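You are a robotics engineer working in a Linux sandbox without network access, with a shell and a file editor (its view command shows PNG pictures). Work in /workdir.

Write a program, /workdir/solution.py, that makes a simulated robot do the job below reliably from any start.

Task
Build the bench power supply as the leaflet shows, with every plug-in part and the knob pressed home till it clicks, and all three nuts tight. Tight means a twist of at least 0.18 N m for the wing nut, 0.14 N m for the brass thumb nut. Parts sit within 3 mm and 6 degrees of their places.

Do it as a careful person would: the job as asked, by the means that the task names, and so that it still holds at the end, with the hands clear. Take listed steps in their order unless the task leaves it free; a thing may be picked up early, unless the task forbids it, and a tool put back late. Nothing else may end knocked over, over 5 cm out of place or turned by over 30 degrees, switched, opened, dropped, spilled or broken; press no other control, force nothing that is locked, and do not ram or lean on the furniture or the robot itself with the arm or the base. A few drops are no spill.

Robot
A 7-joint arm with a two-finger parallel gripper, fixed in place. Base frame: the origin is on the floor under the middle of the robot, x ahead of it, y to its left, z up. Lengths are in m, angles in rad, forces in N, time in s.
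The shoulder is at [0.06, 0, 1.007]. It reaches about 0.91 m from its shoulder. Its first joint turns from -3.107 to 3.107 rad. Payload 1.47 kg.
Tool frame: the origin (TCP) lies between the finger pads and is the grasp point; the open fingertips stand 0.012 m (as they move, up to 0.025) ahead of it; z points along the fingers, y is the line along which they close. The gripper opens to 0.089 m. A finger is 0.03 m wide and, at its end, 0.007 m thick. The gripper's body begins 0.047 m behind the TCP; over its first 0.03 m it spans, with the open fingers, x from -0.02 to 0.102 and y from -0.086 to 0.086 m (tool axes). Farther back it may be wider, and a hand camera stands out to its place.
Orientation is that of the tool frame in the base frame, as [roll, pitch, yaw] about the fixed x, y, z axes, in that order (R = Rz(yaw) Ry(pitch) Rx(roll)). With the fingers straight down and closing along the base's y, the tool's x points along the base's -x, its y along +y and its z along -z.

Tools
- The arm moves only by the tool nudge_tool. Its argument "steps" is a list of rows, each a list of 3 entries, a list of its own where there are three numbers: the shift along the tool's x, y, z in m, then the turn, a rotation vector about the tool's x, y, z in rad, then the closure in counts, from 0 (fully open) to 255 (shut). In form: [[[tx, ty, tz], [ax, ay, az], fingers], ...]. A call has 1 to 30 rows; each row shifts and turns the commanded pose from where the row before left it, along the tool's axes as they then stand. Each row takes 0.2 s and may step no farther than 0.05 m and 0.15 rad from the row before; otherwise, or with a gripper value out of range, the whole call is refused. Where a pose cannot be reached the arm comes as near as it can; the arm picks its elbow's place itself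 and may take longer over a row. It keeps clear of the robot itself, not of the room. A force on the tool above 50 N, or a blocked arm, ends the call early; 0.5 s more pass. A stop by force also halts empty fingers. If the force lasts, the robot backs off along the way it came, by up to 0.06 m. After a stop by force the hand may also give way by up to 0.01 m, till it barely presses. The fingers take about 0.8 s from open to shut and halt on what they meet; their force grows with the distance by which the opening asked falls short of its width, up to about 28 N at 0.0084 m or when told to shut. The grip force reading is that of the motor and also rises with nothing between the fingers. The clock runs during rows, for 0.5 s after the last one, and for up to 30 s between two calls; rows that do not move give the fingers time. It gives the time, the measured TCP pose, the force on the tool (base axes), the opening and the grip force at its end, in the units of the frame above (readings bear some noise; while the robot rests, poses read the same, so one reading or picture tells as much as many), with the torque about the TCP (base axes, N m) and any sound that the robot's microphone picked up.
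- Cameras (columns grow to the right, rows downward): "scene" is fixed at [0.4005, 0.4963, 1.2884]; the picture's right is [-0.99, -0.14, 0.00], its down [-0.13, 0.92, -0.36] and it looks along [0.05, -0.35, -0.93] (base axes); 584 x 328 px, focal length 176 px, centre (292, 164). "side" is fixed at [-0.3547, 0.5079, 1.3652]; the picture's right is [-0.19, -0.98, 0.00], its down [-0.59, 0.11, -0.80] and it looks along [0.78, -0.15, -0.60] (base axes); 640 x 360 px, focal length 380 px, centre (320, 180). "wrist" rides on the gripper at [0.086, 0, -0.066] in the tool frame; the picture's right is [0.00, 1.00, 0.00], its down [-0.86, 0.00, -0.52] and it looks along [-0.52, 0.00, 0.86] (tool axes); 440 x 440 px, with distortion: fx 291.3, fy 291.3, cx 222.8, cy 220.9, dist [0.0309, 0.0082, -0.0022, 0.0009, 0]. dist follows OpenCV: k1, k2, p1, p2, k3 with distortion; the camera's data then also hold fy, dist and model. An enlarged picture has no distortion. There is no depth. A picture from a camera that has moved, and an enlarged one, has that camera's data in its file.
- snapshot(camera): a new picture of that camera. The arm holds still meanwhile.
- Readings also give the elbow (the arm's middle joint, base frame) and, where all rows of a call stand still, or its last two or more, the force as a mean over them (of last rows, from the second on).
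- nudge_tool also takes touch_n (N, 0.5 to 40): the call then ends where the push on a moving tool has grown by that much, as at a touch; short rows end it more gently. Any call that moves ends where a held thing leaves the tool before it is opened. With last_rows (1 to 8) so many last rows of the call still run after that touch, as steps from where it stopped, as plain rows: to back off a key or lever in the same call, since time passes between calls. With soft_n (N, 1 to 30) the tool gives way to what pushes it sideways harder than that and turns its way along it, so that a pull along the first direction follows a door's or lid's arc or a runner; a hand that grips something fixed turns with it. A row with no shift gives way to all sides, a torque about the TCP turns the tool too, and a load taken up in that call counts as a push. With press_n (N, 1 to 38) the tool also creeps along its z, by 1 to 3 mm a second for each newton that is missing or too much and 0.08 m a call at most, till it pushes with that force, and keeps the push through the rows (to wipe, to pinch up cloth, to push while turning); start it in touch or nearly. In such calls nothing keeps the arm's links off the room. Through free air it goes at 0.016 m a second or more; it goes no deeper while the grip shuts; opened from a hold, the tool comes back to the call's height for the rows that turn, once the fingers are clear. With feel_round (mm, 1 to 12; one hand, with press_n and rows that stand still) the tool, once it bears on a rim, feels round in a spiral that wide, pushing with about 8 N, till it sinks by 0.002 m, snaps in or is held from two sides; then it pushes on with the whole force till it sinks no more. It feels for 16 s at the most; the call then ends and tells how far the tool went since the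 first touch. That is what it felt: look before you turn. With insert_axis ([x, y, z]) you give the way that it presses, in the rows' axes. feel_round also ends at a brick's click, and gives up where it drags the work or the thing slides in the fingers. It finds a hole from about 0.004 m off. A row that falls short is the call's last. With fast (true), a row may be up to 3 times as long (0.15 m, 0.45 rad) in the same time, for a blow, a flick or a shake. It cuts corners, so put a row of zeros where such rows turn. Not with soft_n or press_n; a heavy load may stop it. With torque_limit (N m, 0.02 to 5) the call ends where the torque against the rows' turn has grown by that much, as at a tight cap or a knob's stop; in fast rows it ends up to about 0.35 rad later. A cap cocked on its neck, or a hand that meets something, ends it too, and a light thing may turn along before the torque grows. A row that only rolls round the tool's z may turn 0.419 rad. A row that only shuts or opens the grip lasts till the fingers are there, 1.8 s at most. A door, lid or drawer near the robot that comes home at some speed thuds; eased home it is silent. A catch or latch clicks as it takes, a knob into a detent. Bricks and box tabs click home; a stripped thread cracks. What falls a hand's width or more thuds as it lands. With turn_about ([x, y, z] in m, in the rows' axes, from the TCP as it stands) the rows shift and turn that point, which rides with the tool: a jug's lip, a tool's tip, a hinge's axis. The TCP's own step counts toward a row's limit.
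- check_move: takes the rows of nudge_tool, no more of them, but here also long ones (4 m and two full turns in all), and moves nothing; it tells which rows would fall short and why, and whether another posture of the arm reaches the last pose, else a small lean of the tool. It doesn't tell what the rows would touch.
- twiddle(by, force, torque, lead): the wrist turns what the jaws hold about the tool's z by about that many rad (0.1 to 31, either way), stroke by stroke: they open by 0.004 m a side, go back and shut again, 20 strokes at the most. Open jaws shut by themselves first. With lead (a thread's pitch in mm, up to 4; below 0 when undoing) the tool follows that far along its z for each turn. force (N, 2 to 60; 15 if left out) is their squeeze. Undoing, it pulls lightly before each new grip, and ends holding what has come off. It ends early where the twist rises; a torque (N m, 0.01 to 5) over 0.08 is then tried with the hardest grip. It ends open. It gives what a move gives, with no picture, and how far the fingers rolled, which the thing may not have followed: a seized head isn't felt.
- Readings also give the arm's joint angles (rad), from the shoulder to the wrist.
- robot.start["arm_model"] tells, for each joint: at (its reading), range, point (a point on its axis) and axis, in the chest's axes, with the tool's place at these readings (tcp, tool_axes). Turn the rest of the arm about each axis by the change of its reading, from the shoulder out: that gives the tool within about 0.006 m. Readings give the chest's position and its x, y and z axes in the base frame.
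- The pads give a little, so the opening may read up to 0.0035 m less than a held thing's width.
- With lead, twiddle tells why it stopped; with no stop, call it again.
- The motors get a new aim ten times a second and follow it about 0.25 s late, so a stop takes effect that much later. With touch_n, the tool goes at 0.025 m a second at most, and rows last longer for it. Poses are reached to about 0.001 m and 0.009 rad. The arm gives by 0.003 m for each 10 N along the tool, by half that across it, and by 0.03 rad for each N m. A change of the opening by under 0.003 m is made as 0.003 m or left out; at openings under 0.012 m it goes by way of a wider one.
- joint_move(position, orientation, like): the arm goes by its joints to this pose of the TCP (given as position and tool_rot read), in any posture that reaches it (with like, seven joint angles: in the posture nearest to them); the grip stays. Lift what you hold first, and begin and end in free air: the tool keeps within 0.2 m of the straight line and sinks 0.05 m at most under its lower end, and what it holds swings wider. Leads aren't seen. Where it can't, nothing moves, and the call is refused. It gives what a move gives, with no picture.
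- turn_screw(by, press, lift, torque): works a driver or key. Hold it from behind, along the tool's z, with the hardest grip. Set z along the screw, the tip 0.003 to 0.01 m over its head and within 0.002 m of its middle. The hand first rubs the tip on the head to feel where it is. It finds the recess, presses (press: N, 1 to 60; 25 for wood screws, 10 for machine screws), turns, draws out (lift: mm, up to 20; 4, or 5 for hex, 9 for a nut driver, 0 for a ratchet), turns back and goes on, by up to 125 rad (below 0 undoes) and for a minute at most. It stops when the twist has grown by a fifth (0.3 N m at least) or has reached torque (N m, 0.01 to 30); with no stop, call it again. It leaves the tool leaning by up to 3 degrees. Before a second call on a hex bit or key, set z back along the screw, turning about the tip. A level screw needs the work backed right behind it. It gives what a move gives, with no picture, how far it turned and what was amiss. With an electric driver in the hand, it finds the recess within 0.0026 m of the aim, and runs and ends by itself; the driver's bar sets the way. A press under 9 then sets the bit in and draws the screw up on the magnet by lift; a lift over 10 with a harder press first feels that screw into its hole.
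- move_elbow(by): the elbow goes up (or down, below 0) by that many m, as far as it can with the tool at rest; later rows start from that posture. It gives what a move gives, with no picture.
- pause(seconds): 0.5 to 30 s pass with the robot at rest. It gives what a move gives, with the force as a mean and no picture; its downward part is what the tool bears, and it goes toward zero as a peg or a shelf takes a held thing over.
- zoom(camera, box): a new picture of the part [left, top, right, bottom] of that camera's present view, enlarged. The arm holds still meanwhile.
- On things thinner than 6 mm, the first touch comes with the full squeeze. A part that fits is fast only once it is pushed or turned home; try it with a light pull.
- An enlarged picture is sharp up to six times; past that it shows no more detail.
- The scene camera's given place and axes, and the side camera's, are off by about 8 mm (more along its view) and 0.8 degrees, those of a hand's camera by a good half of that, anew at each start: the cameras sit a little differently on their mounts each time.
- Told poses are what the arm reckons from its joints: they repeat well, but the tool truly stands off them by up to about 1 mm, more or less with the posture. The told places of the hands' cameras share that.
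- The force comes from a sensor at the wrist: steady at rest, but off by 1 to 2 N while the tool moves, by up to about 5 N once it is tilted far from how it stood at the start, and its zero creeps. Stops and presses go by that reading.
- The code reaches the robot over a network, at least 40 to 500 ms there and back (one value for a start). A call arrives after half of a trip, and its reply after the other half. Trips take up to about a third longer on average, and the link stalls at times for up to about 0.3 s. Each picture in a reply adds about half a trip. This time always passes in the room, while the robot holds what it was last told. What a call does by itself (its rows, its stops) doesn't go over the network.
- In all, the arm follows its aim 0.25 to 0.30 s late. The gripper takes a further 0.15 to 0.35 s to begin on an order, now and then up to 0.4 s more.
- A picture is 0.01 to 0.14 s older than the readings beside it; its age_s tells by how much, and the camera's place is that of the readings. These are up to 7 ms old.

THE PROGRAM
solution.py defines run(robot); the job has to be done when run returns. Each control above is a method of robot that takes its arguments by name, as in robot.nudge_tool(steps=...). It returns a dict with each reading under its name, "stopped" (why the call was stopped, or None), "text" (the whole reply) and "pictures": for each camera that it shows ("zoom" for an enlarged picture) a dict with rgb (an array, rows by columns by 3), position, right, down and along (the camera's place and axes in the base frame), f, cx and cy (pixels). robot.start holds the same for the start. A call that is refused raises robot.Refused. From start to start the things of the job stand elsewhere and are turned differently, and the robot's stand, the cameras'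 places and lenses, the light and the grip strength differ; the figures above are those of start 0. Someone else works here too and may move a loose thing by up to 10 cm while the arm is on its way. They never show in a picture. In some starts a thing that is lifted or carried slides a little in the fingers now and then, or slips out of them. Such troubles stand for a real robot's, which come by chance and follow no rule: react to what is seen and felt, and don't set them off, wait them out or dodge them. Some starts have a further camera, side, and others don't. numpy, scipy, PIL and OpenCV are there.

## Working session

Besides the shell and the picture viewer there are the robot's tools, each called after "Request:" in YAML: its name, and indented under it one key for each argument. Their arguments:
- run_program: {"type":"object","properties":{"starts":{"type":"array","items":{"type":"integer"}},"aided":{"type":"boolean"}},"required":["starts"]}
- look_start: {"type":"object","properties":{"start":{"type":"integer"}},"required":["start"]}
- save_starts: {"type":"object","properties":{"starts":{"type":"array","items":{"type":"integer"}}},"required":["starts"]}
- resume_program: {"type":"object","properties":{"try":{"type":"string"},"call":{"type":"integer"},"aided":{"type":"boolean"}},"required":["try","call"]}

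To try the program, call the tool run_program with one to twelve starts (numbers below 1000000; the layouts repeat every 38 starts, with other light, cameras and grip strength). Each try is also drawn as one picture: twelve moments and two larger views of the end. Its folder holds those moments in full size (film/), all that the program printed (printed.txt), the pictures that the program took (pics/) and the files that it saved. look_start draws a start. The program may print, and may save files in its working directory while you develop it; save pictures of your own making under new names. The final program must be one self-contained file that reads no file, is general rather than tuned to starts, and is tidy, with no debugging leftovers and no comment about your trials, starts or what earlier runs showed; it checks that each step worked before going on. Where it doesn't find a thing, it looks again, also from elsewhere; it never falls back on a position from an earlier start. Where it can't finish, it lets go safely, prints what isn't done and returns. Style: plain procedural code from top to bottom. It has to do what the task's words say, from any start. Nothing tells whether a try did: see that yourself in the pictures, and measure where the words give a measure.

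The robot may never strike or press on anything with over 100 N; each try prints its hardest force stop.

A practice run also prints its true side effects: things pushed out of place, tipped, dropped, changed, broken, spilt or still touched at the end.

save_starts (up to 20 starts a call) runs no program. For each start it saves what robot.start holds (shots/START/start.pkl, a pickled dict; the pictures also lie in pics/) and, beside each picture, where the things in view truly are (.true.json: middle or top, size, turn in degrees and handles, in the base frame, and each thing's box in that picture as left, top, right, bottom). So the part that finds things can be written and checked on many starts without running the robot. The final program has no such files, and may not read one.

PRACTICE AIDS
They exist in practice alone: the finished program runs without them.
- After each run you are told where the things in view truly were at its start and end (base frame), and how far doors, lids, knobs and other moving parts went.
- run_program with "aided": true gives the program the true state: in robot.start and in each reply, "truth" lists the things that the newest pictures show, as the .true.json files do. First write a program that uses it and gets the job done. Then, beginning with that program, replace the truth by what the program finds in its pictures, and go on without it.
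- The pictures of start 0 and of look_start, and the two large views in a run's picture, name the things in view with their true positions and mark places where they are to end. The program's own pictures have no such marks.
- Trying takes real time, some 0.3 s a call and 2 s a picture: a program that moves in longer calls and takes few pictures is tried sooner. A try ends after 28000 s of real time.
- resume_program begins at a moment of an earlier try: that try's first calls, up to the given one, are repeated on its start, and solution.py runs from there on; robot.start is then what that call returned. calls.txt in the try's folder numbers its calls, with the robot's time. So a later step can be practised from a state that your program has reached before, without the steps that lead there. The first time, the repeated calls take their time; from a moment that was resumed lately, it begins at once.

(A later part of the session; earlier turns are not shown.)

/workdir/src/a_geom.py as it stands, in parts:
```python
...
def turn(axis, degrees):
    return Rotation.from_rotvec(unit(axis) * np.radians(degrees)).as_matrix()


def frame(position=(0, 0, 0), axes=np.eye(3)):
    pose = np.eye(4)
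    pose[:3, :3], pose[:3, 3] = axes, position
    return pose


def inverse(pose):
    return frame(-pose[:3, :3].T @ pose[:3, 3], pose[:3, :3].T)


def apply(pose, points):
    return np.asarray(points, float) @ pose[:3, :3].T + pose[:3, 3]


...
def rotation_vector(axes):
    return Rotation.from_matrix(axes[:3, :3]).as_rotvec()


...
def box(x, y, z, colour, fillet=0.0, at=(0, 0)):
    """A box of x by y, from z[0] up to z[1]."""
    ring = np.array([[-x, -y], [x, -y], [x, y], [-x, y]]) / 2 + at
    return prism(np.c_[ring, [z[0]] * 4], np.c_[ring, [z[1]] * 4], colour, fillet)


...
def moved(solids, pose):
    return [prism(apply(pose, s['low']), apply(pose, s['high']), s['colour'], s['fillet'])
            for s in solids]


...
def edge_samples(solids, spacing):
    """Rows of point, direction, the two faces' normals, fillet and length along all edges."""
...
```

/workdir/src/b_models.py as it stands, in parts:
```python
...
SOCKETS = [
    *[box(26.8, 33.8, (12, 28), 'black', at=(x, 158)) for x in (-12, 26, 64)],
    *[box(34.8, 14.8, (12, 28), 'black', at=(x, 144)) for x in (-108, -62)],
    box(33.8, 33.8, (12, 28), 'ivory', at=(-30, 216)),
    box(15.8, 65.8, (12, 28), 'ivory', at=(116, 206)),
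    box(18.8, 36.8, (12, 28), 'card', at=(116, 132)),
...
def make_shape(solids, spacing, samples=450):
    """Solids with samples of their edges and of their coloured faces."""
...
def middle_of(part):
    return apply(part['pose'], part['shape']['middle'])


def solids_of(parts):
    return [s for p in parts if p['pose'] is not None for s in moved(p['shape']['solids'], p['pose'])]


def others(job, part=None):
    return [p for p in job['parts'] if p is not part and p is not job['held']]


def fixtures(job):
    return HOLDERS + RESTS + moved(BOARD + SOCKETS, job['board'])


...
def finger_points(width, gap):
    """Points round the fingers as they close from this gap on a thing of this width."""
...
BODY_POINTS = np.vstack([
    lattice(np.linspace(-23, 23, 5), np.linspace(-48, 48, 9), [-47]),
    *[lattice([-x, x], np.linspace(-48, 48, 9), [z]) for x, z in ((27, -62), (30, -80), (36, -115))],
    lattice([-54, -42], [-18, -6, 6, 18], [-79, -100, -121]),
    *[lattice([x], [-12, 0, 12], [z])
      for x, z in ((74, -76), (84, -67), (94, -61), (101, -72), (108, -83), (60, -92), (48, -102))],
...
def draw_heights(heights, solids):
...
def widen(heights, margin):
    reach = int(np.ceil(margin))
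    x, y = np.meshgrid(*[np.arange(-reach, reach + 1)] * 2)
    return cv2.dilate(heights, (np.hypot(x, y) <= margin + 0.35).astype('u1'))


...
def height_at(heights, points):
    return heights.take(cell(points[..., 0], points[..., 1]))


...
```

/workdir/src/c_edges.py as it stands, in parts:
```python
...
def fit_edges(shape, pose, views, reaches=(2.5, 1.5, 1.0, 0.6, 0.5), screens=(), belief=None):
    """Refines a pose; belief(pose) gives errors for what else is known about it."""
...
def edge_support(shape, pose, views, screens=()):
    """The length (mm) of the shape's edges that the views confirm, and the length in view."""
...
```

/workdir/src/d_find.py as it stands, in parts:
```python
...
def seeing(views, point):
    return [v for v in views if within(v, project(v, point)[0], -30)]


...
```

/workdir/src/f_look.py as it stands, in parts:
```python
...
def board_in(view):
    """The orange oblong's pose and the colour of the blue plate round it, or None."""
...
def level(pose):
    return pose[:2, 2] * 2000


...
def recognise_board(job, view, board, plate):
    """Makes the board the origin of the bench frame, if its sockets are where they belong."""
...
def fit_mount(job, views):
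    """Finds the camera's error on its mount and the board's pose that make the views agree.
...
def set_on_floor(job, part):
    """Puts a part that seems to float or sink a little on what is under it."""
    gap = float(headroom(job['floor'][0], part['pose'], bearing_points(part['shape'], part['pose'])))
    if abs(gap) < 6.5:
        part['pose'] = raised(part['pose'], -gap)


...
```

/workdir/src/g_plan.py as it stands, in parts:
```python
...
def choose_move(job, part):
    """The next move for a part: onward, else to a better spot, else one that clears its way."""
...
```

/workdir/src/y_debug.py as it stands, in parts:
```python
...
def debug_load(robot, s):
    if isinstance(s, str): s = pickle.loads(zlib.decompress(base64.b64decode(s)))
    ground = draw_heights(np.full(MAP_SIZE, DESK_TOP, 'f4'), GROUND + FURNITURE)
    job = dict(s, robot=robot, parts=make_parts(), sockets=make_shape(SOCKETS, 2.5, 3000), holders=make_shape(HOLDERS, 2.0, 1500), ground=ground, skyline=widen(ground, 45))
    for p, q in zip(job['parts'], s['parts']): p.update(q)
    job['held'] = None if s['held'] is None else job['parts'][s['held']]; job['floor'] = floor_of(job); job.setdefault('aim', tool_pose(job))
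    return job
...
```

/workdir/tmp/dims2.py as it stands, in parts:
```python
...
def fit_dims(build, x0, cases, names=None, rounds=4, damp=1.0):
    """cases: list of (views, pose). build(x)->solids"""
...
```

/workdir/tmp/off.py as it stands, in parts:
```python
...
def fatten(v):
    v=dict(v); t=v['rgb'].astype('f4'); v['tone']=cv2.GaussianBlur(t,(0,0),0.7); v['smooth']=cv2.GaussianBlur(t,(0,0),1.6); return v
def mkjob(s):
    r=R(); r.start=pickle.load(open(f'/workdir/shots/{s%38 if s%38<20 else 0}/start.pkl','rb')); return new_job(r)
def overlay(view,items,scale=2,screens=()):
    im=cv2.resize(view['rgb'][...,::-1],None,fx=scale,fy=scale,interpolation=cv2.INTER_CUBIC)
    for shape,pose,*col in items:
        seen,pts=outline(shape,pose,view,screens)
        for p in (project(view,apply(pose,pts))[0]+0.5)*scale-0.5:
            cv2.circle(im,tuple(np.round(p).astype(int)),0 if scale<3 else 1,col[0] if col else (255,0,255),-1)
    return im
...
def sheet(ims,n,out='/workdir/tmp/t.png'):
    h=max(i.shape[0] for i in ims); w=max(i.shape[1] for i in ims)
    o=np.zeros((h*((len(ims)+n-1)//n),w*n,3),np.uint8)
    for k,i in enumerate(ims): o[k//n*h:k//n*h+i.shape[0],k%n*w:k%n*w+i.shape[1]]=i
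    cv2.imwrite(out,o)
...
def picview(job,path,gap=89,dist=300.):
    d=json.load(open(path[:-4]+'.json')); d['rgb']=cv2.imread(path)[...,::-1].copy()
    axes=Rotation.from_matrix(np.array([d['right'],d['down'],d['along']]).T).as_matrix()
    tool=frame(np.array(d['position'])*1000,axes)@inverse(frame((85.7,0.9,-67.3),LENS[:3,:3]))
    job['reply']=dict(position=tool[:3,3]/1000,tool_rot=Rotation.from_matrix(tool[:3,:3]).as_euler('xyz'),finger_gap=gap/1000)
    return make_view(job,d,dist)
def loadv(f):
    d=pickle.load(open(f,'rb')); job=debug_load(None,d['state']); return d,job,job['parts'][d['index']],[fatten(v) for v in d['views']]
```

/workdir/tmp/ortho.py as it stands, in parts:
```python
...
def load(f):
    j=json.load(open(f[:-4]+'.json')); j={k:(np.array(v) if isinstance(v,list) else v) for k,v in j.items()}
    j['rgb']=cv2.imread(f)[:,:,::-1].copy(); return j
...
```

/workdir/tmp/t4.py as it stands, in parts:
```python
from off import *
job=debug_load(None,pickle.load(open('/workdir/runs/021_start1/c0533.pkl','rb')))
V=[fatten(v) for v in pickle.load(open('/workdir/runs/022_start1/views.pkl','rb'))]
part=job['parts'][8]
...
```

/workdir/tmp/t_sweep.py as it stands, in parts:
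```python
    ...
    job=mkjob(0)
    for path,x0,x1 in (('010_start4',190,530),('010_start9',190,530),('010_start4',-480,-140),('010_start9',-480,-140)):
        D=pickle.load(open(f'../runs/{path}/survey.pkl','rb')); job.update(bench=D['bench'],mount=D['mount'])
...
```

View /workdir/tmp/t.png

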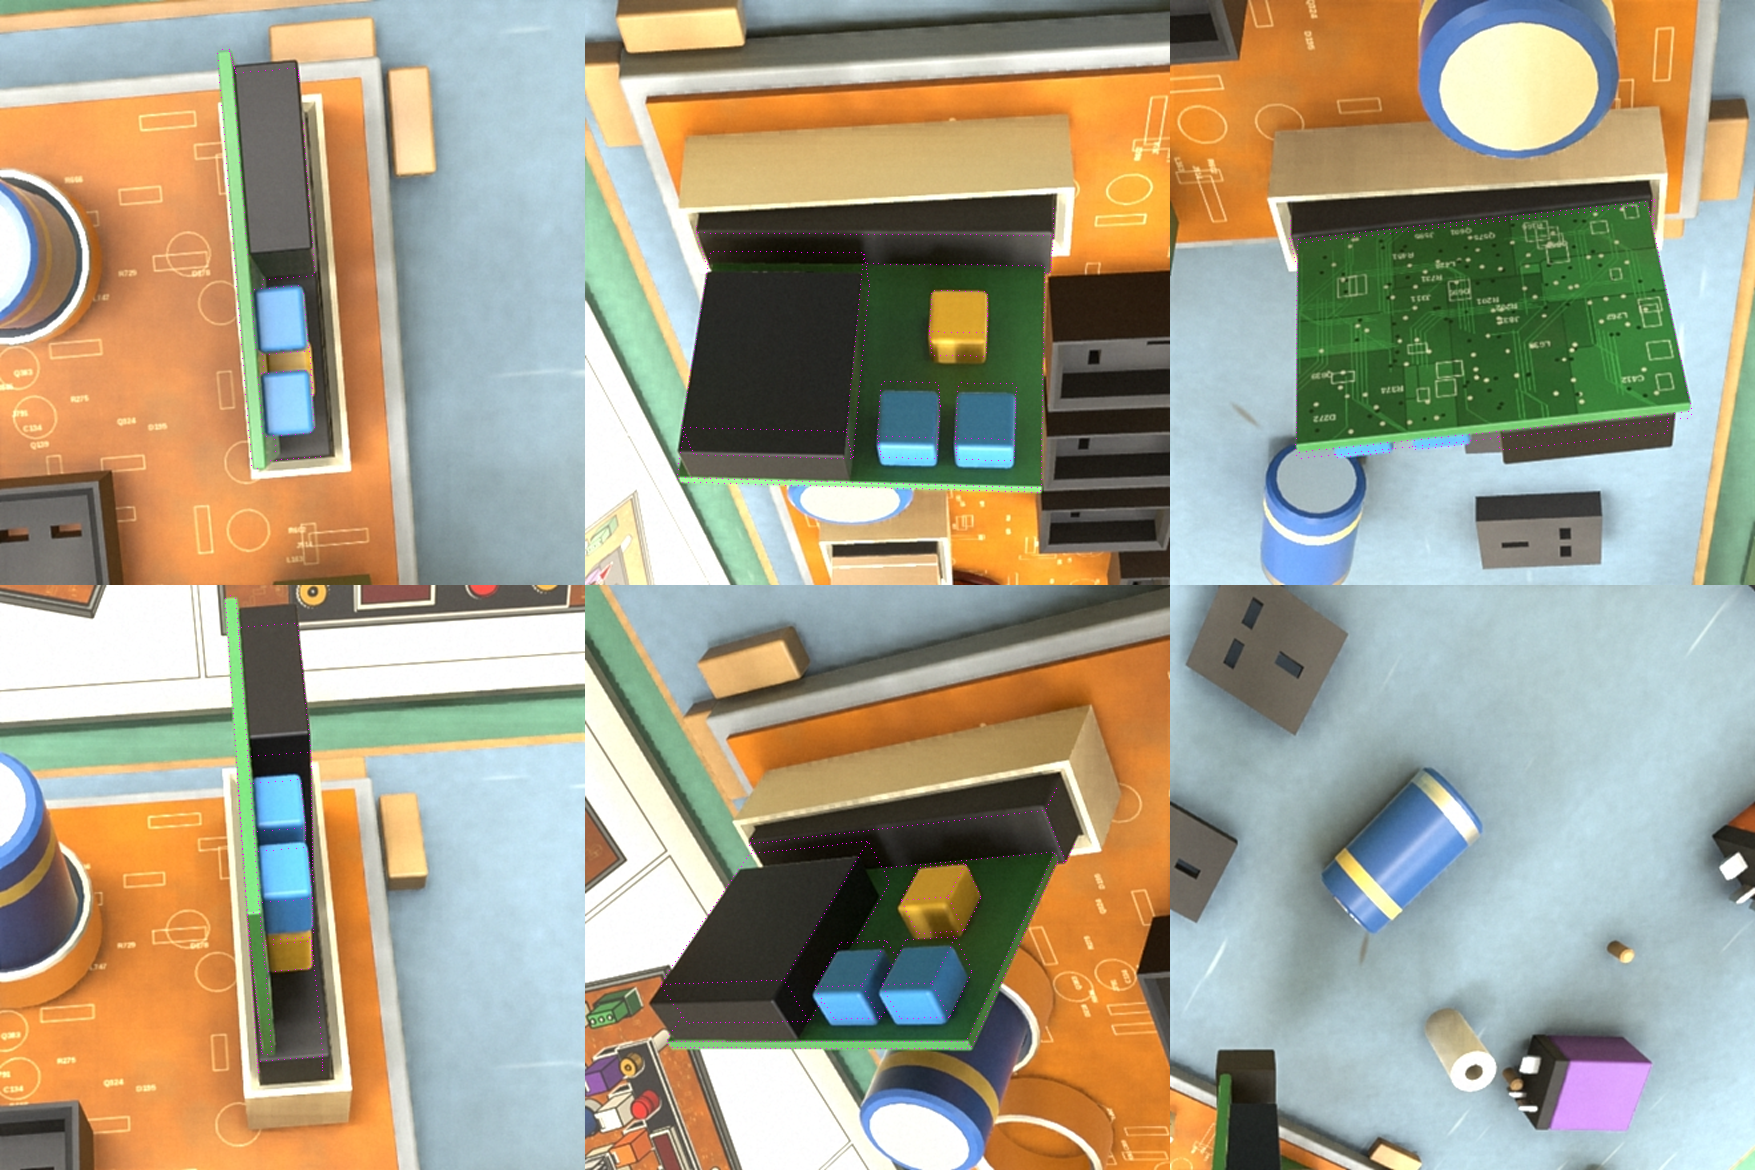

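```bash
cd /workdir/tmp; cat > t6.py <<'E'
from off import *
d,job,part,V=loadv('/workdir/runs/021_start1/v0274_close.pkl'); part['pose']=d['found']['pose']; set_on_floor(job,part)
m=choose_move(job,part); T=m['tool']; print(T)
H=draw_heights(job['ground'].copy(), fixtures(job)+solids_of(others(job,part)))
for name,P in (('fing',finger_points(25,32)),('body',BODY_POINTS)):
    W=apply(T,P)
    for mg in (0.7,5,9,14,20):
        h=W[:,2]-height_at(widen(H,mg),W); i=h.argmin(); print(name,mg,h[i].round(1),P[i],W[i])
print([ (p['name'],middle_of(p)) for p in job['parts'] if p['pose'] is not None and np.linalg.norm(middle_of(p)-T[:3,3])<130])
E
python t6.py; grep -A1 "^27[5-9] \|^28[0-1] " ../runs/021_start1/calls_full.txt | cut -c1-220; ls ../runs/021_start1/film
```

```text
[[  0.8    0.38  -0.47 283.73]
 [  0.33  -0.92  -0.19 143.04]
 [ -0.5    0.    -0.86  31.2 ]
 [  0.     0.     0.     1.  ]]
fing 0.7 2.9 [13.5  13.2  24.92] [287.93 130.49   2.87]
fing 5 2.9 [13.5  13.2  24.92] [287.93 130.49   2.87]
fing 9 -7.4 [ 14.    60.   -33.08] [333.21  98.55  52.71]
fing 14 -11.7 [ 14.    46.   -28.08] [325.54 110.53  48.39]
fing 20 -15.2 [ 14.    39.   -24.08] [321.   116.23  44.94]
body 0.7 0.1 [ 23.  48. -47.] [342.3  115.29  60.2 ]
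body 5 0.1 [ 23.  48. -47.] [342.3  115.29  60.2 ]
body 9 0.1 [ 23.  48. -47.] [342.3  115.29  60.2 ]
body 14 0.0 [ 23.  48. -47.] [342.3  115.29  60.2 ]
body 20 0.0 [ 23.  48. -47.] [342.3  115.29  60.2 ]
[('capacitor', array([276.57, 140.09,  12.59])), ('regulator card', array([344.92, 130.17,  31.08])), ('orange relay', array([296.44,  51.65,  10.5 ])), ('purple relay', array([201.05,  53.49,  11.04])), ('spacer', array([194.07, 102.74,  17.55])), ('spacer', array([384.88, 137.04,  17.55]))]
275 nudge_tool {'steps': 1} 
    clock: 409.6 | position: [0.5564, 0.1986, 0.8174] | tool_rot: [-3.14, 0.529, -0.396] | ft_force: [-0.3, 0.5, -0.1] | wrist_torque: [-0.04, -0.03, 0.03] | finger_gap: 0.0316 | grip_force: 0.0 | joint angles: [0.197, 0
276 nudge_tool {'steps': 5, 'touch_n': 3.0} 
    clock: 411.2 | position: [0.5557, 0.1972, 0.8089] | tool_rot: [-3.14, 0.529, -0.396] | ft_force: [-0.6, 0.1, -0.5] | wrist_torque: [0.03, -0.05, 0.0] | finger_gap: 0.0316 | grip_force: 0.0 | joint angles: [0.197, 0.7
277 nudge_tool {'steps': 6, 'touch_n': 3.0} 
    clock: 413.1 | position: [0.5552, 0.1976, 0.7855] | tool_rot: [-3.14, 0.529, -0.396] | ft_force: [-0.3, 0.7, 0.0] | wrist_torque: [-0.06, -0.05, 0.05] | finger_gap: 0.0316 | grip_force: 0.1 | joint angles: [0.199, 0.
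278 nudge_tool {'steps': 4, 'touch_n': 3.0} 
    clock: 414.8 | position: [0.5559, 0.1977, 0.7847] | tool_rot: [3.141, 0.527, -0.398] | ft_force: [-0.5, 0.2, 0.5] | wrist_torque: [-0.06, -0.02, 0.02] | finger_gap: 0.0316 | grip_force: 0.2 | joint angles: [0.201, 0.
279 nudge_tool {'steps': 1} 
    clock: 415.7 | position: [0.5559, 0.1975, 0.7857] | tool_rot: [-3.14, 0.529, -0.396] | ft_force: [0.0, -0.2, -0.5] | wrist_torque: [0.06, 0.04, 0.0] | finger_gap: 0.0316 | grip_force: 0.0 | joint angles: [0.199, 0.77
280 nudge_tool {'steps': 2} 
    clock: 417.1 | position: [0.5558, 0.1975, 0.7854] | tool_rot: [-3.14, 0.529, -0.396] | ft_force: [-0.2, 0.1, -0.5] | mean force: [-0.21, 0.15, -0.42] | wrist_torque: [0.01, 0.0, 0.02] | finger_gap: 0.0248 | grip_forc
281 nudge_tool {'steps': 3} 
    clock: 418.4 | position: [0.5553, 0.1976, 0.7989] | tool_rot: [-3.14, 0.529, -0.396] | ft_force: [-0.2, -0.2, -0.8] | wrist_torque: [0.05, 0.0, 0.0] | finger_gap: 0.0248 | grip_force: 28.2 | joint angles: [0.199, 0.7
00_369s.png
01_389s.png
02_433s.png
03_457s.png
04_482s.png
05_509s.png
06_566s.png
07_597s.png
08_629s.png
09_663s.png
10_736s.png
11_774s.png
```

```bash
cd /workdir/tmp; cat > t7.py <<'E'
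from off import *
d,job,part,V=loadv(sys.argv[1]); sh=part['shape']; T=d['tool']; b=inverse(T)@d['before']; mid=apply(b,sh['middle'])
rng=np.random.default_rng(0); out=[]
for k in range(150):
    x,z,p=rng.normal(size=3)*(3,3,9)
    s=frame(mid+(x,0,z),turn((0,1,0),p))@frame(-mid)@b
    q=fit_edges(sh,T@s,V,(2,1.3,.8,.5,.4)); c=inverse(T)@q@inverse(b)
    out.append((np.divide(*edge_support(sh,q,V)),apply(c,mid)-mid,np.degrees(rotation_vector(c)),q))
out.sort(key=lambda o:-o[0])
for o in out[:40:4]: print(round(o[0],2),o[1],o[2])
sheet([overlay(V[0],[(sh,q)],1.3,V[0]['screens']) for q in (d['before'],d['found']['pose'],out[0][3])],3)
E
python t7.py /workdir/runs/021_start1/v0286_held.pkl
```

```text
0.98 [ 0.88 -0.82  0.35] [ 1.21  0.08 -0.43]
0.98 [ 0.89 -0.82  0.35] [ 1.2   0.08 -0.4 ]
0.9 [ 0.86 -0.77  0.89] [ 0.96  1.06 -0.45]
0.9 [ 0.86 -0.77  0.89] [ 0.95  1.07 -0.45]
0.89 [ 0.92 -0.53 -0.08] [ 0.59 -0.73 -1.03]
0.72 [ 2.31 -0.71 -1.21] [ 1.26  3.77 -0.16]
0.69 [ 3.38 -0.2  -1.31] [-0.32  5.83 -1.82]
0.68 [ 0.38 -0.31  6.75] [-0.66 10.18  0.25]
0.66 [-1.27 -0.42  2.12] [ 0.79 -4.77 -1.99]
0.64 [-0.19 -0.7  -0.68] [ 0.45 -6.78 -0.54]
```

View /workdir/tmp/t.png

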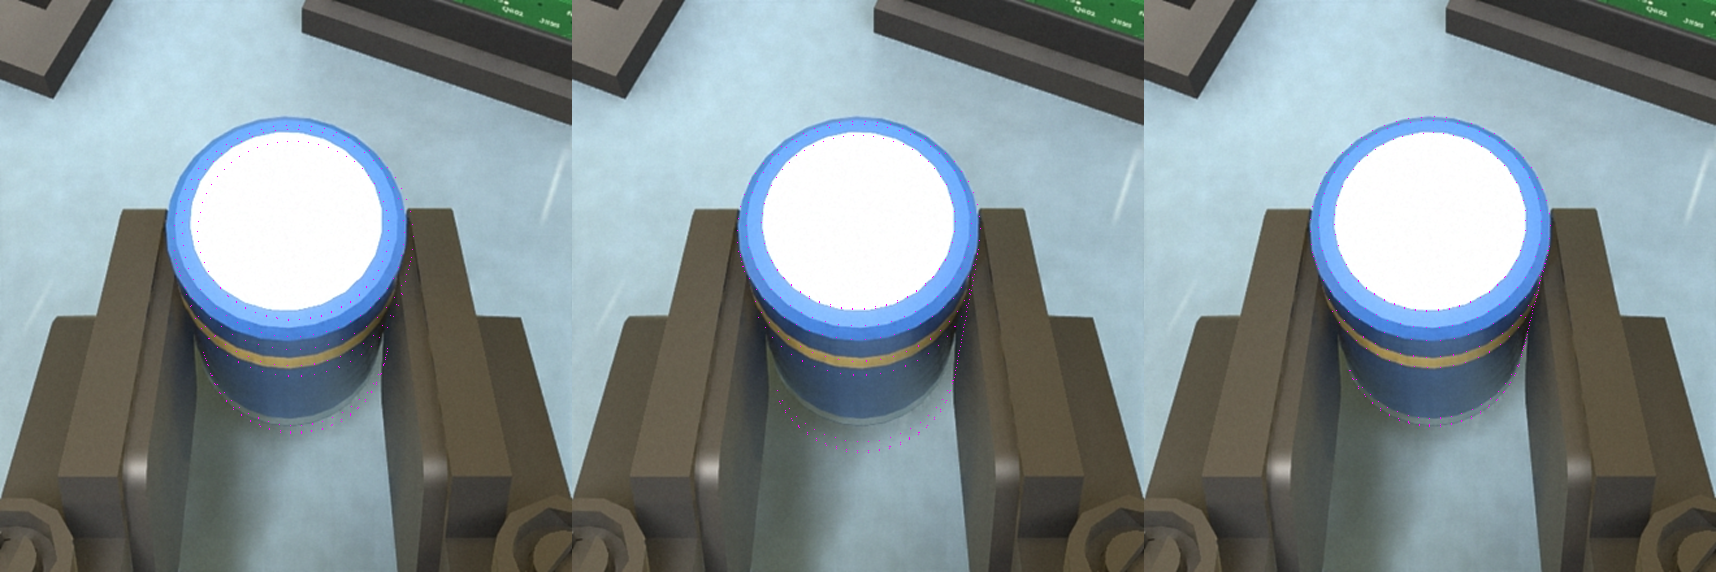

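```bash
cd /workdir/tmp; ls sv; cat > t8.py <<'E'
from dims2 import *
V0=pickle.load(open('V0.pkl','rb')); print(type(V0), len(V0), (list(V0.keys()) if isinstance(V0,dict) else V0[0].keys()))
d=pickle.load(open('sv/0.pkl','rb')); print(type(d), d.keys() if isinstance(d,dict) else len(d))
E
python t8.py; cat t_cal.py | head -30; cut -c1-110 ../runs/011_start1/calls.txt | head -20
```

```text
0.pkl
0_poses.pkl
1.pkl
10.pkl
10_poses.pkl
1_poses.pkl
2.pkl
2_poses.pkl
4.pkl
4_poses.pkl
7.pkl
7_poses.pkl
9.pkl
9_poses.pkl
<class 'dict'> 22 ['board', 'pad', 'disc', 'trafo', 'rect', 'fuse', 'knob', 'wing', 'panel1', 'panel2', 'spacer', 'cap', 'relay', 'card', 'term', 'nut', 'hrelay', 'hterm', 'hfuse', 'hrect', 'fingers', 'fingersz']
<class 'dict'> dict_keys(['V', 'bench', 'board', 'mount', 'cast'])
from off import *
S.debug=print
os.makedirs('/workdir/tmp/sv',exist_ok=True)
for d in sys.argv[1:]:
    s=int(d.split('start')[-1]); job=mkjob(s); t=time.time()
    P=sorted(glob.glob(d+'/pics/*zoom.png')); 
    k=max(i for i,p in enumerate(P) if json.load(open(p[:-4]+'.json'))['f']<310)
    seen=board_in(picview(job,P[k])); print('==',s,recognise_board(job,picview(job,P[k+1],dist=500.),*seen),job['cast'],job['bench'][:3,3])
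    fit_mount(job,[picview(job,p) for p in P[k+2:k+8]])
    if len(P)>k+23:
        V=[picview(job,p,dist=430.) for p in P[k+8:k+24]]
        fit_plate(job,V); print(job['bench'][:3,3],np.degrees(rotation_vector(job['bench'])),apply(job['board'],BOARD_MIDDLE),time.time()-t)
        pickle.dump(dict(V=[slim(v) for v in V],**{k:job[k] for k in('bench','board','mount','cast')}),open(f'/workdir/tmp/sv/{s}.pkl','wb'))
1 4.2 s joint_move
2 4.4 s zoom
3 6.0 s joint_move
4 6.2 s zoom
5 6.4 s zoom
6 9.6 s joint_move
7 9.7 s zoom
8 12.1 s joint_move
9 12.2 s zoom
10 13.5 s joint_move
11 13.7 s zoom
12 16.0 s joint_move
13 16.1 s zoom
14 18.4 s joint_move
15 18.6 s zoom
16 19.9 s joint_move
17 20.1 s zoom
18 26.4 s joint_move
19 26.6 s zoom
20 26.8 s zoom
```

```bash
cd /workdir/tmp; cat > t8.py <<'E'
from dims2 import *
# per-socket outer size and place, from the calibration views of several starts
res={}
for d in ('011_start1','010_start2','010_start4','010_start7'):
    d='/workdir/runs/'+d; s=int(d.split('start')[-1]); job=mkjob(s); S.debug=lambda *a:0
    P=sorted(glob.glob(d+'/pics/*zoom.png'))[:14]
    k=max(i for i,p in enumerate(P[:6]) if json.load(open(p[:-4]+'.json'))['f']<310)
    seen=board_in(picview(job,P[k])); recognise_board(job,picview(job,P[k+1],dist=500.),*seen)
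    V=[picview(job,p) for p in P[k+2:k+8]]; fit_mount(job,V)
    for i,so in enumerate(SOCKETS[:10]+SOCKETS[12:]):
        sh=make_shape([so],1.0,50) if so['colour']!='mirror' else dict(solids=[so],edges=edge_samples([so],1.0)); c=(so['high'].mean(0)); scr=[o for o in SOCKETS if o is not so and np.linalg.norm(o['high'].mean(0)-c)>3]
        bel=lambda p:np.r_[rotation_vector(p)*5000,p[2,3]*1]
        best=max((fit_edges(sh,frame((dx,dy,0)),V,(1.0,.7,.6),scr,bel) for dx in (-2,-1,0,1,2) for dy in (-1,0,1)),key=lambda p:edge_support(sh,p,V,scr)[0])
        res.setdefault(i,[c]).append(np.r_[apply(best,c)-c,np.divide(*edge_support(sh,best,V,scr))])
for i,r in res.items(): print(r[0],*r[1:])
V0=pickle.load(open('V0.pkl','rb')); print([ (k,len(v)) for k,v in V0.items()], V0['card'][0].keys())
E
python t8.py
```

```text
[-12. 158.  28.] [ 0.21 -0.08  0.01  0.84] [ 0.19 -0.09  0.09  0.86] [ 0.11 -0.12  0.07  0.83] [ 0.28 -0.04  0.1   0.82]
[ 26. 158.  28.] [ 0.15 -0.09 -0.07  0.76] [ 0.13 -0.1   0.15  0.81] [-0.07 -0.13  0.01  0.82] [ 0.19 -0.06  0.1   0.77]
[ 64. 158.  28.] [-0.04 -0.11 -0.04  0.86] [ 0.03 -0.1   0.18  0.85] [-0.03 -0.1   0.06  0.85] [ 0.05 -0.1   0.17  0.79]
[-108.  144.   28.] [0.06 0.   0.13 0.88] [-0.06 -0.   -0.32  0.9 ] [-0.06 -0.08 -0.09  0.88] [-0.4  -0.01 -0.44  0.87]
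[-62. 144.  28.] [ 0.04 -0.03  0.09  0.87] [ 0.14 -0.03 -0.07  0.89] [ 0.05 -0.08 -0.08  0.89] [0.16 0.02 0.06 0.87]
[-30. 216.  28.] [-0.09 -0.03  0.44  0.75] [ 0.13 -0.08  0.17  0.83] [-0.1  -0.05  0.3   0.86] [0.21 0.05 0.12 0.77]
[116. 206.  28.] [-2.26  0.4  -0.74  0.62] [-2.34  0.02 -0.22  0.59] [-2.48  0.15 -0.64  0.68] [-2.26  0.04 -0.52  0.56]
[116. 132.  28.] [-0.06 -0.06  0.01  0.88] [-0.07 -0.02  0.26  0.88] [-0.13 -0.01  0.23  0.89] [-0.1  -0.05  0.23  0.84]
[ 20.  216.   24.2] [ 0.02 -0.07 -0.06  0.77] [ 0.02 -0.01 -0.4   0.82] [-0.    0.01 -0.27  0.83] [ 0.03 -0.03 -0.41  0.77]
[ 64.  216.   24.2] [-0.01 -0.07 -0.1   0.79] [-0.    0.02 -0.38  0.8 ] [-0.06  0.03 -0.4   0.81] [-0.05  0.01 -0.49  0.78]
[-75. 100.  59.] [0.04 0.02 0.   0.77] [ 0.05  0.01 -0.16  0.79] [-0.05 -0.02  0.11  0.79] [ 0.16 -0.05 -0.1   0.77]
[ 75. 100.  59.] [ 0.09 -0.01 -0.05  0.74] [ 0.12 -0.09 -0.07  0.77] [ 0.1  -0.03  0.08  0.74] [ 0.26 -0.06  0.06  0.74]
[-97. 209.  57.] [ 0.05 -0.01  0.1   0.8 ] [ 0.04 -0.12 -0.13  0.82] [-0.04  0.06 -0.08  0.84] [-0.31 -0.03 -0.38  0.8 ]
[('board', 52), ('pad', 3), ('disc', 5), ('trafo', 5), ('rect', 5), ('fuse', 5), ('knob', 5), ('wing', 4), ('panel1', 5), ('panel2', 5), ('spacer', 5), ('cap', 5), ('relay', 5), ('card', 3), ('term', 5), ('nut', 5), ('hrelay', 3), ('hterm', 5), ('hfuse', 5), ('hrect', 4), ('fingers', 5), ('fingersz', 3)] dict_keys(['rgb', 'f', 'cx', 'cy', 'R', 'c'])
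```

```bash
cd /workdir/tmp; cat > t5.py <<'E'
from dims2 import *
job=debug_load(None,pickle.load(open('/workdir/runs/021_start1/c0533.pkl','rb')))
V=[fatten(v) for v in pickle.load(open('/workdir/runs/022_start1/views.pkl','rb'))]
part=job['parts'][8]
P=frame((113.1,207.6,22.3),turn((1,0,0),-4))
W=[dict(v,screens=v['screens']+moved(part['shape']['solids'],P)) for v in V[:5]]+[V[5]]
x,poses,sock=fit_dims(lambda x:[box(x[0],x[1],(12,28),'ivory')],[15.8,65.8],[(W,frame((113.2,207.2,0)))]); print(poses[0])
ps=poses[0]
for v in V: v['screens']=v['screens']+moved(sock['solids'],ps)
def build(x):
    bw,bl,bh,bx,px,pl,ph,hw,hl,h0,h1,hy,cw,cl,c0,c1,cy1,cy2,yy,y0,y1=x
    f=px+0.8
    return [box(bw,bl,(0,bh),'black',0.3,at=(bx,0)),box(1.6,pl,(bh,ph),'card',at=(px,0)),box(hw,hl,(h0,h1),'black',0.3,at=(f+hw/2,hy)),
      *[box(cw,cl,(c0,c1),'blue',0.7,at=(f+cw/2,y)) for y in (cy1,cy2)],box(cw,cl,(y0,y1),'yellow',0.7,at=(f+cw/2,yy))]
x0=np.array([10,60,8,0,-3.4,58,52,9,26,16,50,14,7.4,9,39,48,-8.1,-20.2,-15,20,28.5])
P=frame((113.1,207.6,22.3),turn((1,0,0),-4)@turn((0,1,0),-0.6))
for it in range(2):
  for i in (2,9,10,14,15,19,20,6,0,7):
    c=[]
    for dx in np.arange(-3,3.1,.5):
        y=x0.copy(); y[i]+=dx; so=build(y); sh=dict(solids=so,edges=edge_samples(so,1.5)); c.append((np.divide(*edge_support(sh,P,V[:5])),dx))
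    x0[i]+=max(c)[1]
  x0,poses,sh=fit_dims(build,x0,[(V[:5],P)],rounds=3); P=poses[0]
print(P)
sheet([overlay(v,[(sh,P)],1.33,v['screens']) for v in V[1:5]]+[overlay(V[5],[(sock,ps)],1.33)],3)
E
python t5.py
```

```text
[15.48 65.79] [np.float64(0.66)]
[15.42 65.78] [np.float64(0.66)]
[15.41 65.78] [np.float64(0.66)]
[15.41 65.77] [np.float64(0.65)]
[[  1.     0.     0.03 112.26]
 [ -0.     1.    -0.   207.48]
 [ -0.03   0.     1.    -0.61]
 [  0.     0.     0.     1.  ]]
[ 13.06  59.97   9.59   0.02  -3.41  57.94  51.76   9.14  25.86  17.76  51.73  13.84   7.34   9.07  38.94  48.73  -8.1  -20.12 -15.08  19.9   29.6 ] [np.float64(0.83)]
[ 13.07  59.99   9.6    0.02  -3.42  57.93  51.76   9.21  25.87  17.82  51.73  13.82   7.34   9.08  38.92  48.71  -8.11 -20.13 -15.08  19.87  29.59] [np.float64(0.83)]
[ 13.03  60.     9.58   0.03  -3.43  57.92  51.77   9.23  25.88  17.82  51.73  13.8    7.34   9.08  38.92  48.72  -8.12 -20.14 -15.09  19.87  29.59] [np.float64(0.83)]
[ 13.08  59.99   9.61   0.02  -3.41  57.93  51.75   9.19  25.85  17.84  51.72  13.83   7.33   9.08  38.92  48.7   -8.1  -20.11 -15.08  19.87  29.6 ] [np.float64(0.83)]
[ 13.07  59.98   9.6    0.02  -3.42  57.92  51.76   9.21  25.87  17.84  51.73  13.82   7.34   9.08  38.92  48.71  -8.11 -20.13 -15.08  19.87  29.59] [np.float64(0.83)]
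[ 13.04  60.     9.58   0.03  -3.42  57.91  51.77   9.23  25.89  17.82  51.73  13.8    7.34   9.08  38.92  48.72  -8.12 -20.14 -15.09  19.87  29.59] [np.float64(0.83)]
[[  1.     0.    -0.01 113.1 ]
 [ -0.     1.     0.07 207.57]
 [  0.01  -0.07   1.    22.27]
 [  0.     0.     0.     1.  ]]
```

View /workdir/tmp/t.png

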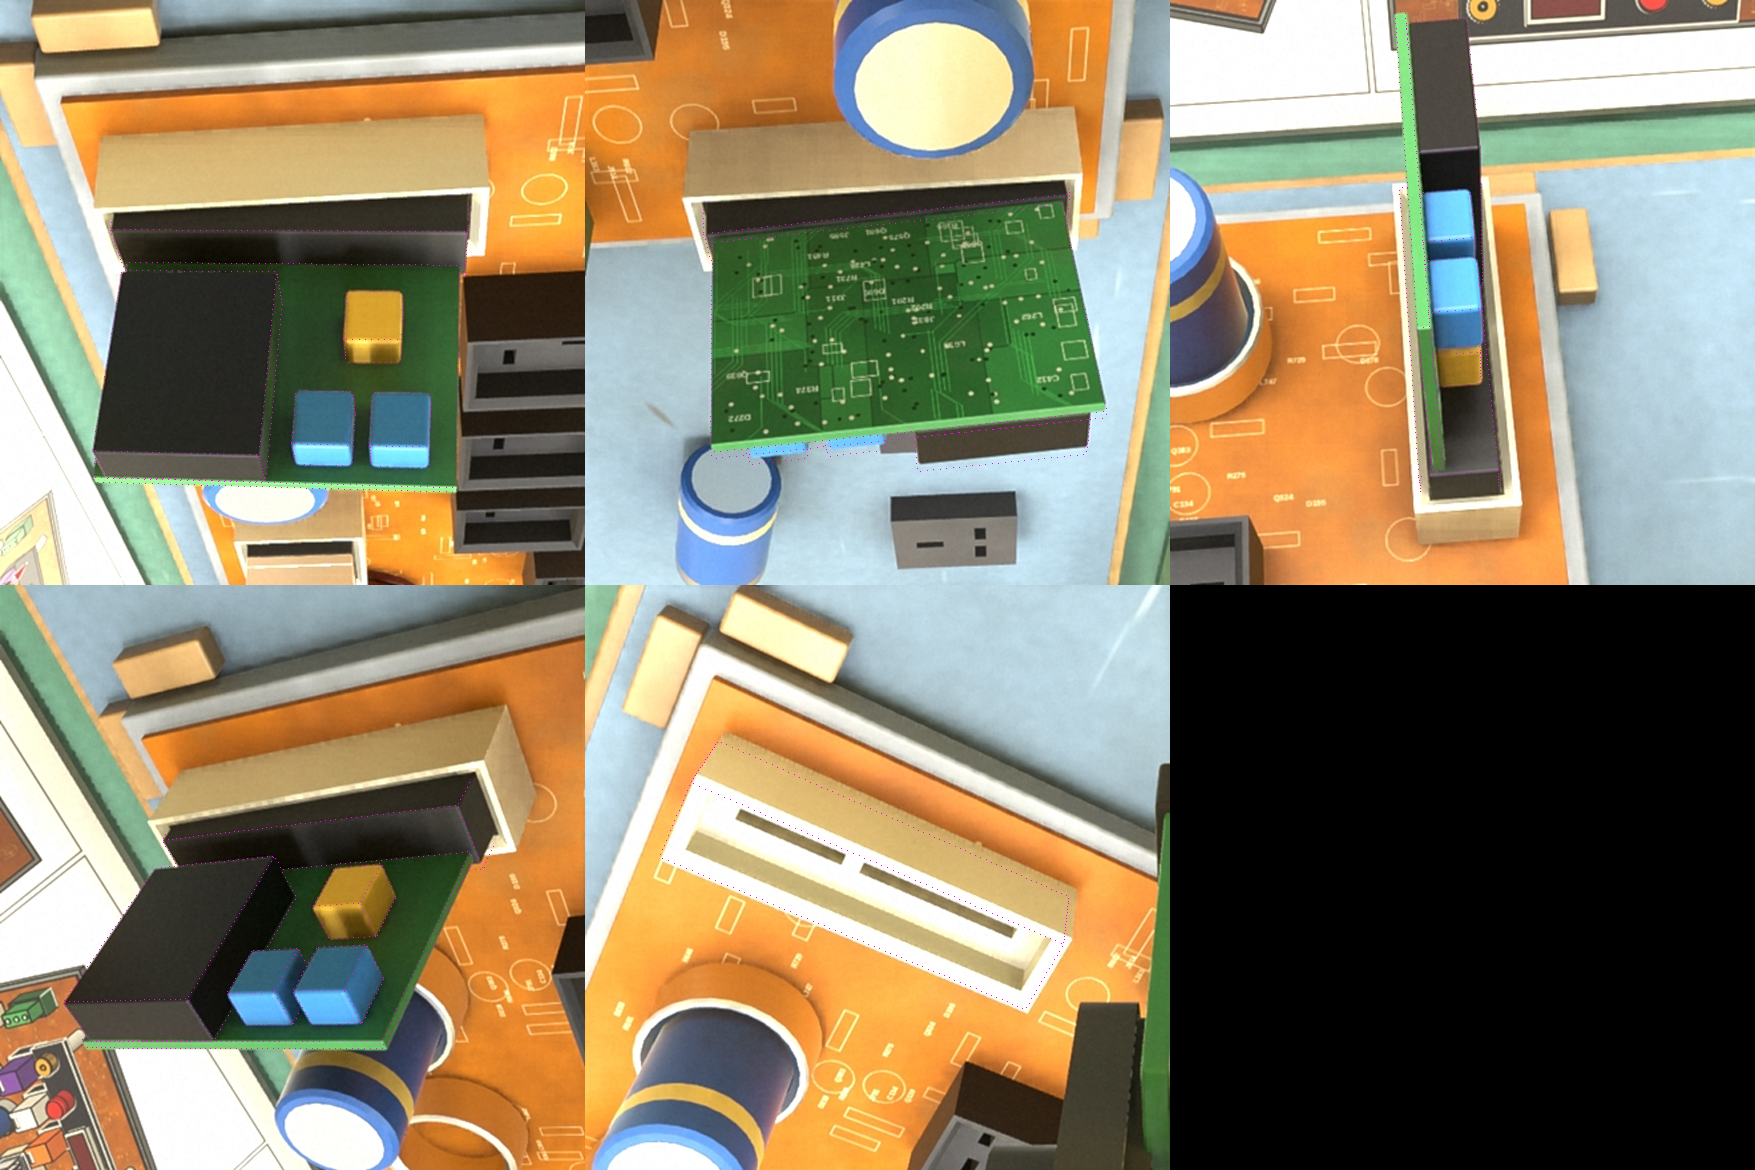

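```bash
cd /workdir/tmp; cat > t9.py <<'E'
from dims2 import *
job=debug_load(None,pickle.load(open('/workdir/runs/021_start1/c0533.pkl','rb')))
V=[fatten(v) for v in pickle.load(open('/workdir/runs/022_start1/views.pkl','rb'))]
def card(x=(13,18.2,50.5,9.2)):
    bw,h0,h1,hw=x
    return [box(bw,60,(0,10),'black',0.3),box(1.6,58,(10,52.2),'card',at=(-3.4,0)),box(hw,26,(h0,h1),'black',0.3,at=(-2.6+hw/2,13.9)),
      *[box(7.3,9,(39.3,49.1),'blue',0.7,at=(1.05,y)) for y in (-8.1,-20.1)],box(7.3,9,(20.3,30),'yellow',0.7,at=(1.05,-15))]
P=frame((113.1,207.57,21.87),turn((1,0,0),-4)@turn((0,1,0),-0.6))
W=[dict(v,screens=v['screens']+moved(card(),P)) for v in V[:5]]+[V[5]]
x,poses,sock=fit_dims(lambda x:[box(x[0],x[1],(12,28),'ivory')],[18.8,65.8],[(W,frame((113.5,207.2,0)))]); print(poses[0])
for v in V: v['screens']=v['screens']+moved(sock['solids'],poses[0])
x,poses,sh=fit_dims(card,[13,18.2,50.3,9.2],[(V[:5],P)]); print(poses[0])
d,job,part,V=loadv('/workdir/runs/021_start1/v0502_close.pkl')
sh=make_shape(card(),1.2); p=fit_edges(sh,frame((343.3,131,8)),V,belief=lambda p:np.r_[level(p),(p[2,3]-8)*3]); print(p,np.divide(*edge_support(sh,p,V)))
W=[dict(v,screens=v['screens']+moved(card(),p)) for v in V]
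x,poses,h=fit_dims(lambda x:[box(x[0],x[1],(0,8),'black')],[19,66],[(W,frame((343.3,131,0)))]); print(poses[0])
sheet([overlay(v,[(sh,p)],1.3,v['screens']) for v in V]+[overlay(v,[(h,poses[0])],1.3,v['screens']) for v in W[:1]],3)
for s in (0,1,2,4):
    d=pickle.load(open(f'sv/{s}.pkl','rb')); V=[fatten(v) for v in d['V']]; V=seeing(V,np.array([344,130,8.])); W=[dict(v,screens=v['screens']+moved(card(),frame((344,130,8)))) for v in V]
    x,poses,h=fit_dims(lambda x:[box(x[0],x[1],(0,8),'black')],[19,66],[(W,frame((344,130,0)))],rounds=1); print(poses[0][:3,3], fit_edges(sh,frame((344,130,8)),V,belief=level)[:3,3])
E
python t9.py
```

```text
[18.88 65.67] [np.float64(0.73)]
[18.91 65.7 ] [np.float64(0.73)]
[18.89 65.76] [np.float64(0.72)]
[18.71 65.84] [np.float64(0.72)]
[[  1.     0.     0.01 113.52]
 [ -0.     1.    -0.   207.39]
 [ -0.01   0.     1.     0.22]
 [  0.     0.     0.     1.  ]]
[13.04 18.28 50.78  9.2 ] [np.float64(0.8)]
[13.05 18.29 50.82  9.21] [np.float64(0.8)]
[13.04 18.28 50.82  9.23] [np.float64(0.8)]
[13.04 18.27 50.81  9.24] [np.float64(0.8)]
[[  1.     0.    -0.01 113.13]
 [  0.     1.     0.07 207.47]
 [  0.01  -0.07   1.    21.87]
 [  0.     0.     0.     1.  ]]
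[[  1.    -0.    -0.   343.01]
 [  0.     1.    -0.   130.28]
 [  0.     0.     1.     8.  ]
 [  0.     0.     0.     1.  ]] 0.5093289856267933
[18.94 66.15] [np.float64(0.56)]
[18.9  66.23] [np.float64(0.56)]
[18.85 66.24] [np.float64(0.56)]
[18.8  66.25] [np.float64(0.55)]
[[  1.     0.     0.01 343.01]
 [ -0.     1.     0.01 128.77]
 [ -0.01  -0.01   1.    -3.59]
 [  0.     0.     0.     1.  ]]
[19.41 66.06] [np.float64(0.66)]
[344.53 130.17  -0.61] [344.66 130.22   7.61]
[18.21 65.85] [np.float64(0.91)]
[346.28 129.94   0.27] [344.29 130.19   7.24]
[19.07 65.94] [np.float64(0.79)]
[343.93 130.57  -2.45] [344.14 130.52   7.23]
[18.91 66.04] [np.float64(0.72)]
[345.24 130.     1.47] [344.52 130.11   7.61]
```

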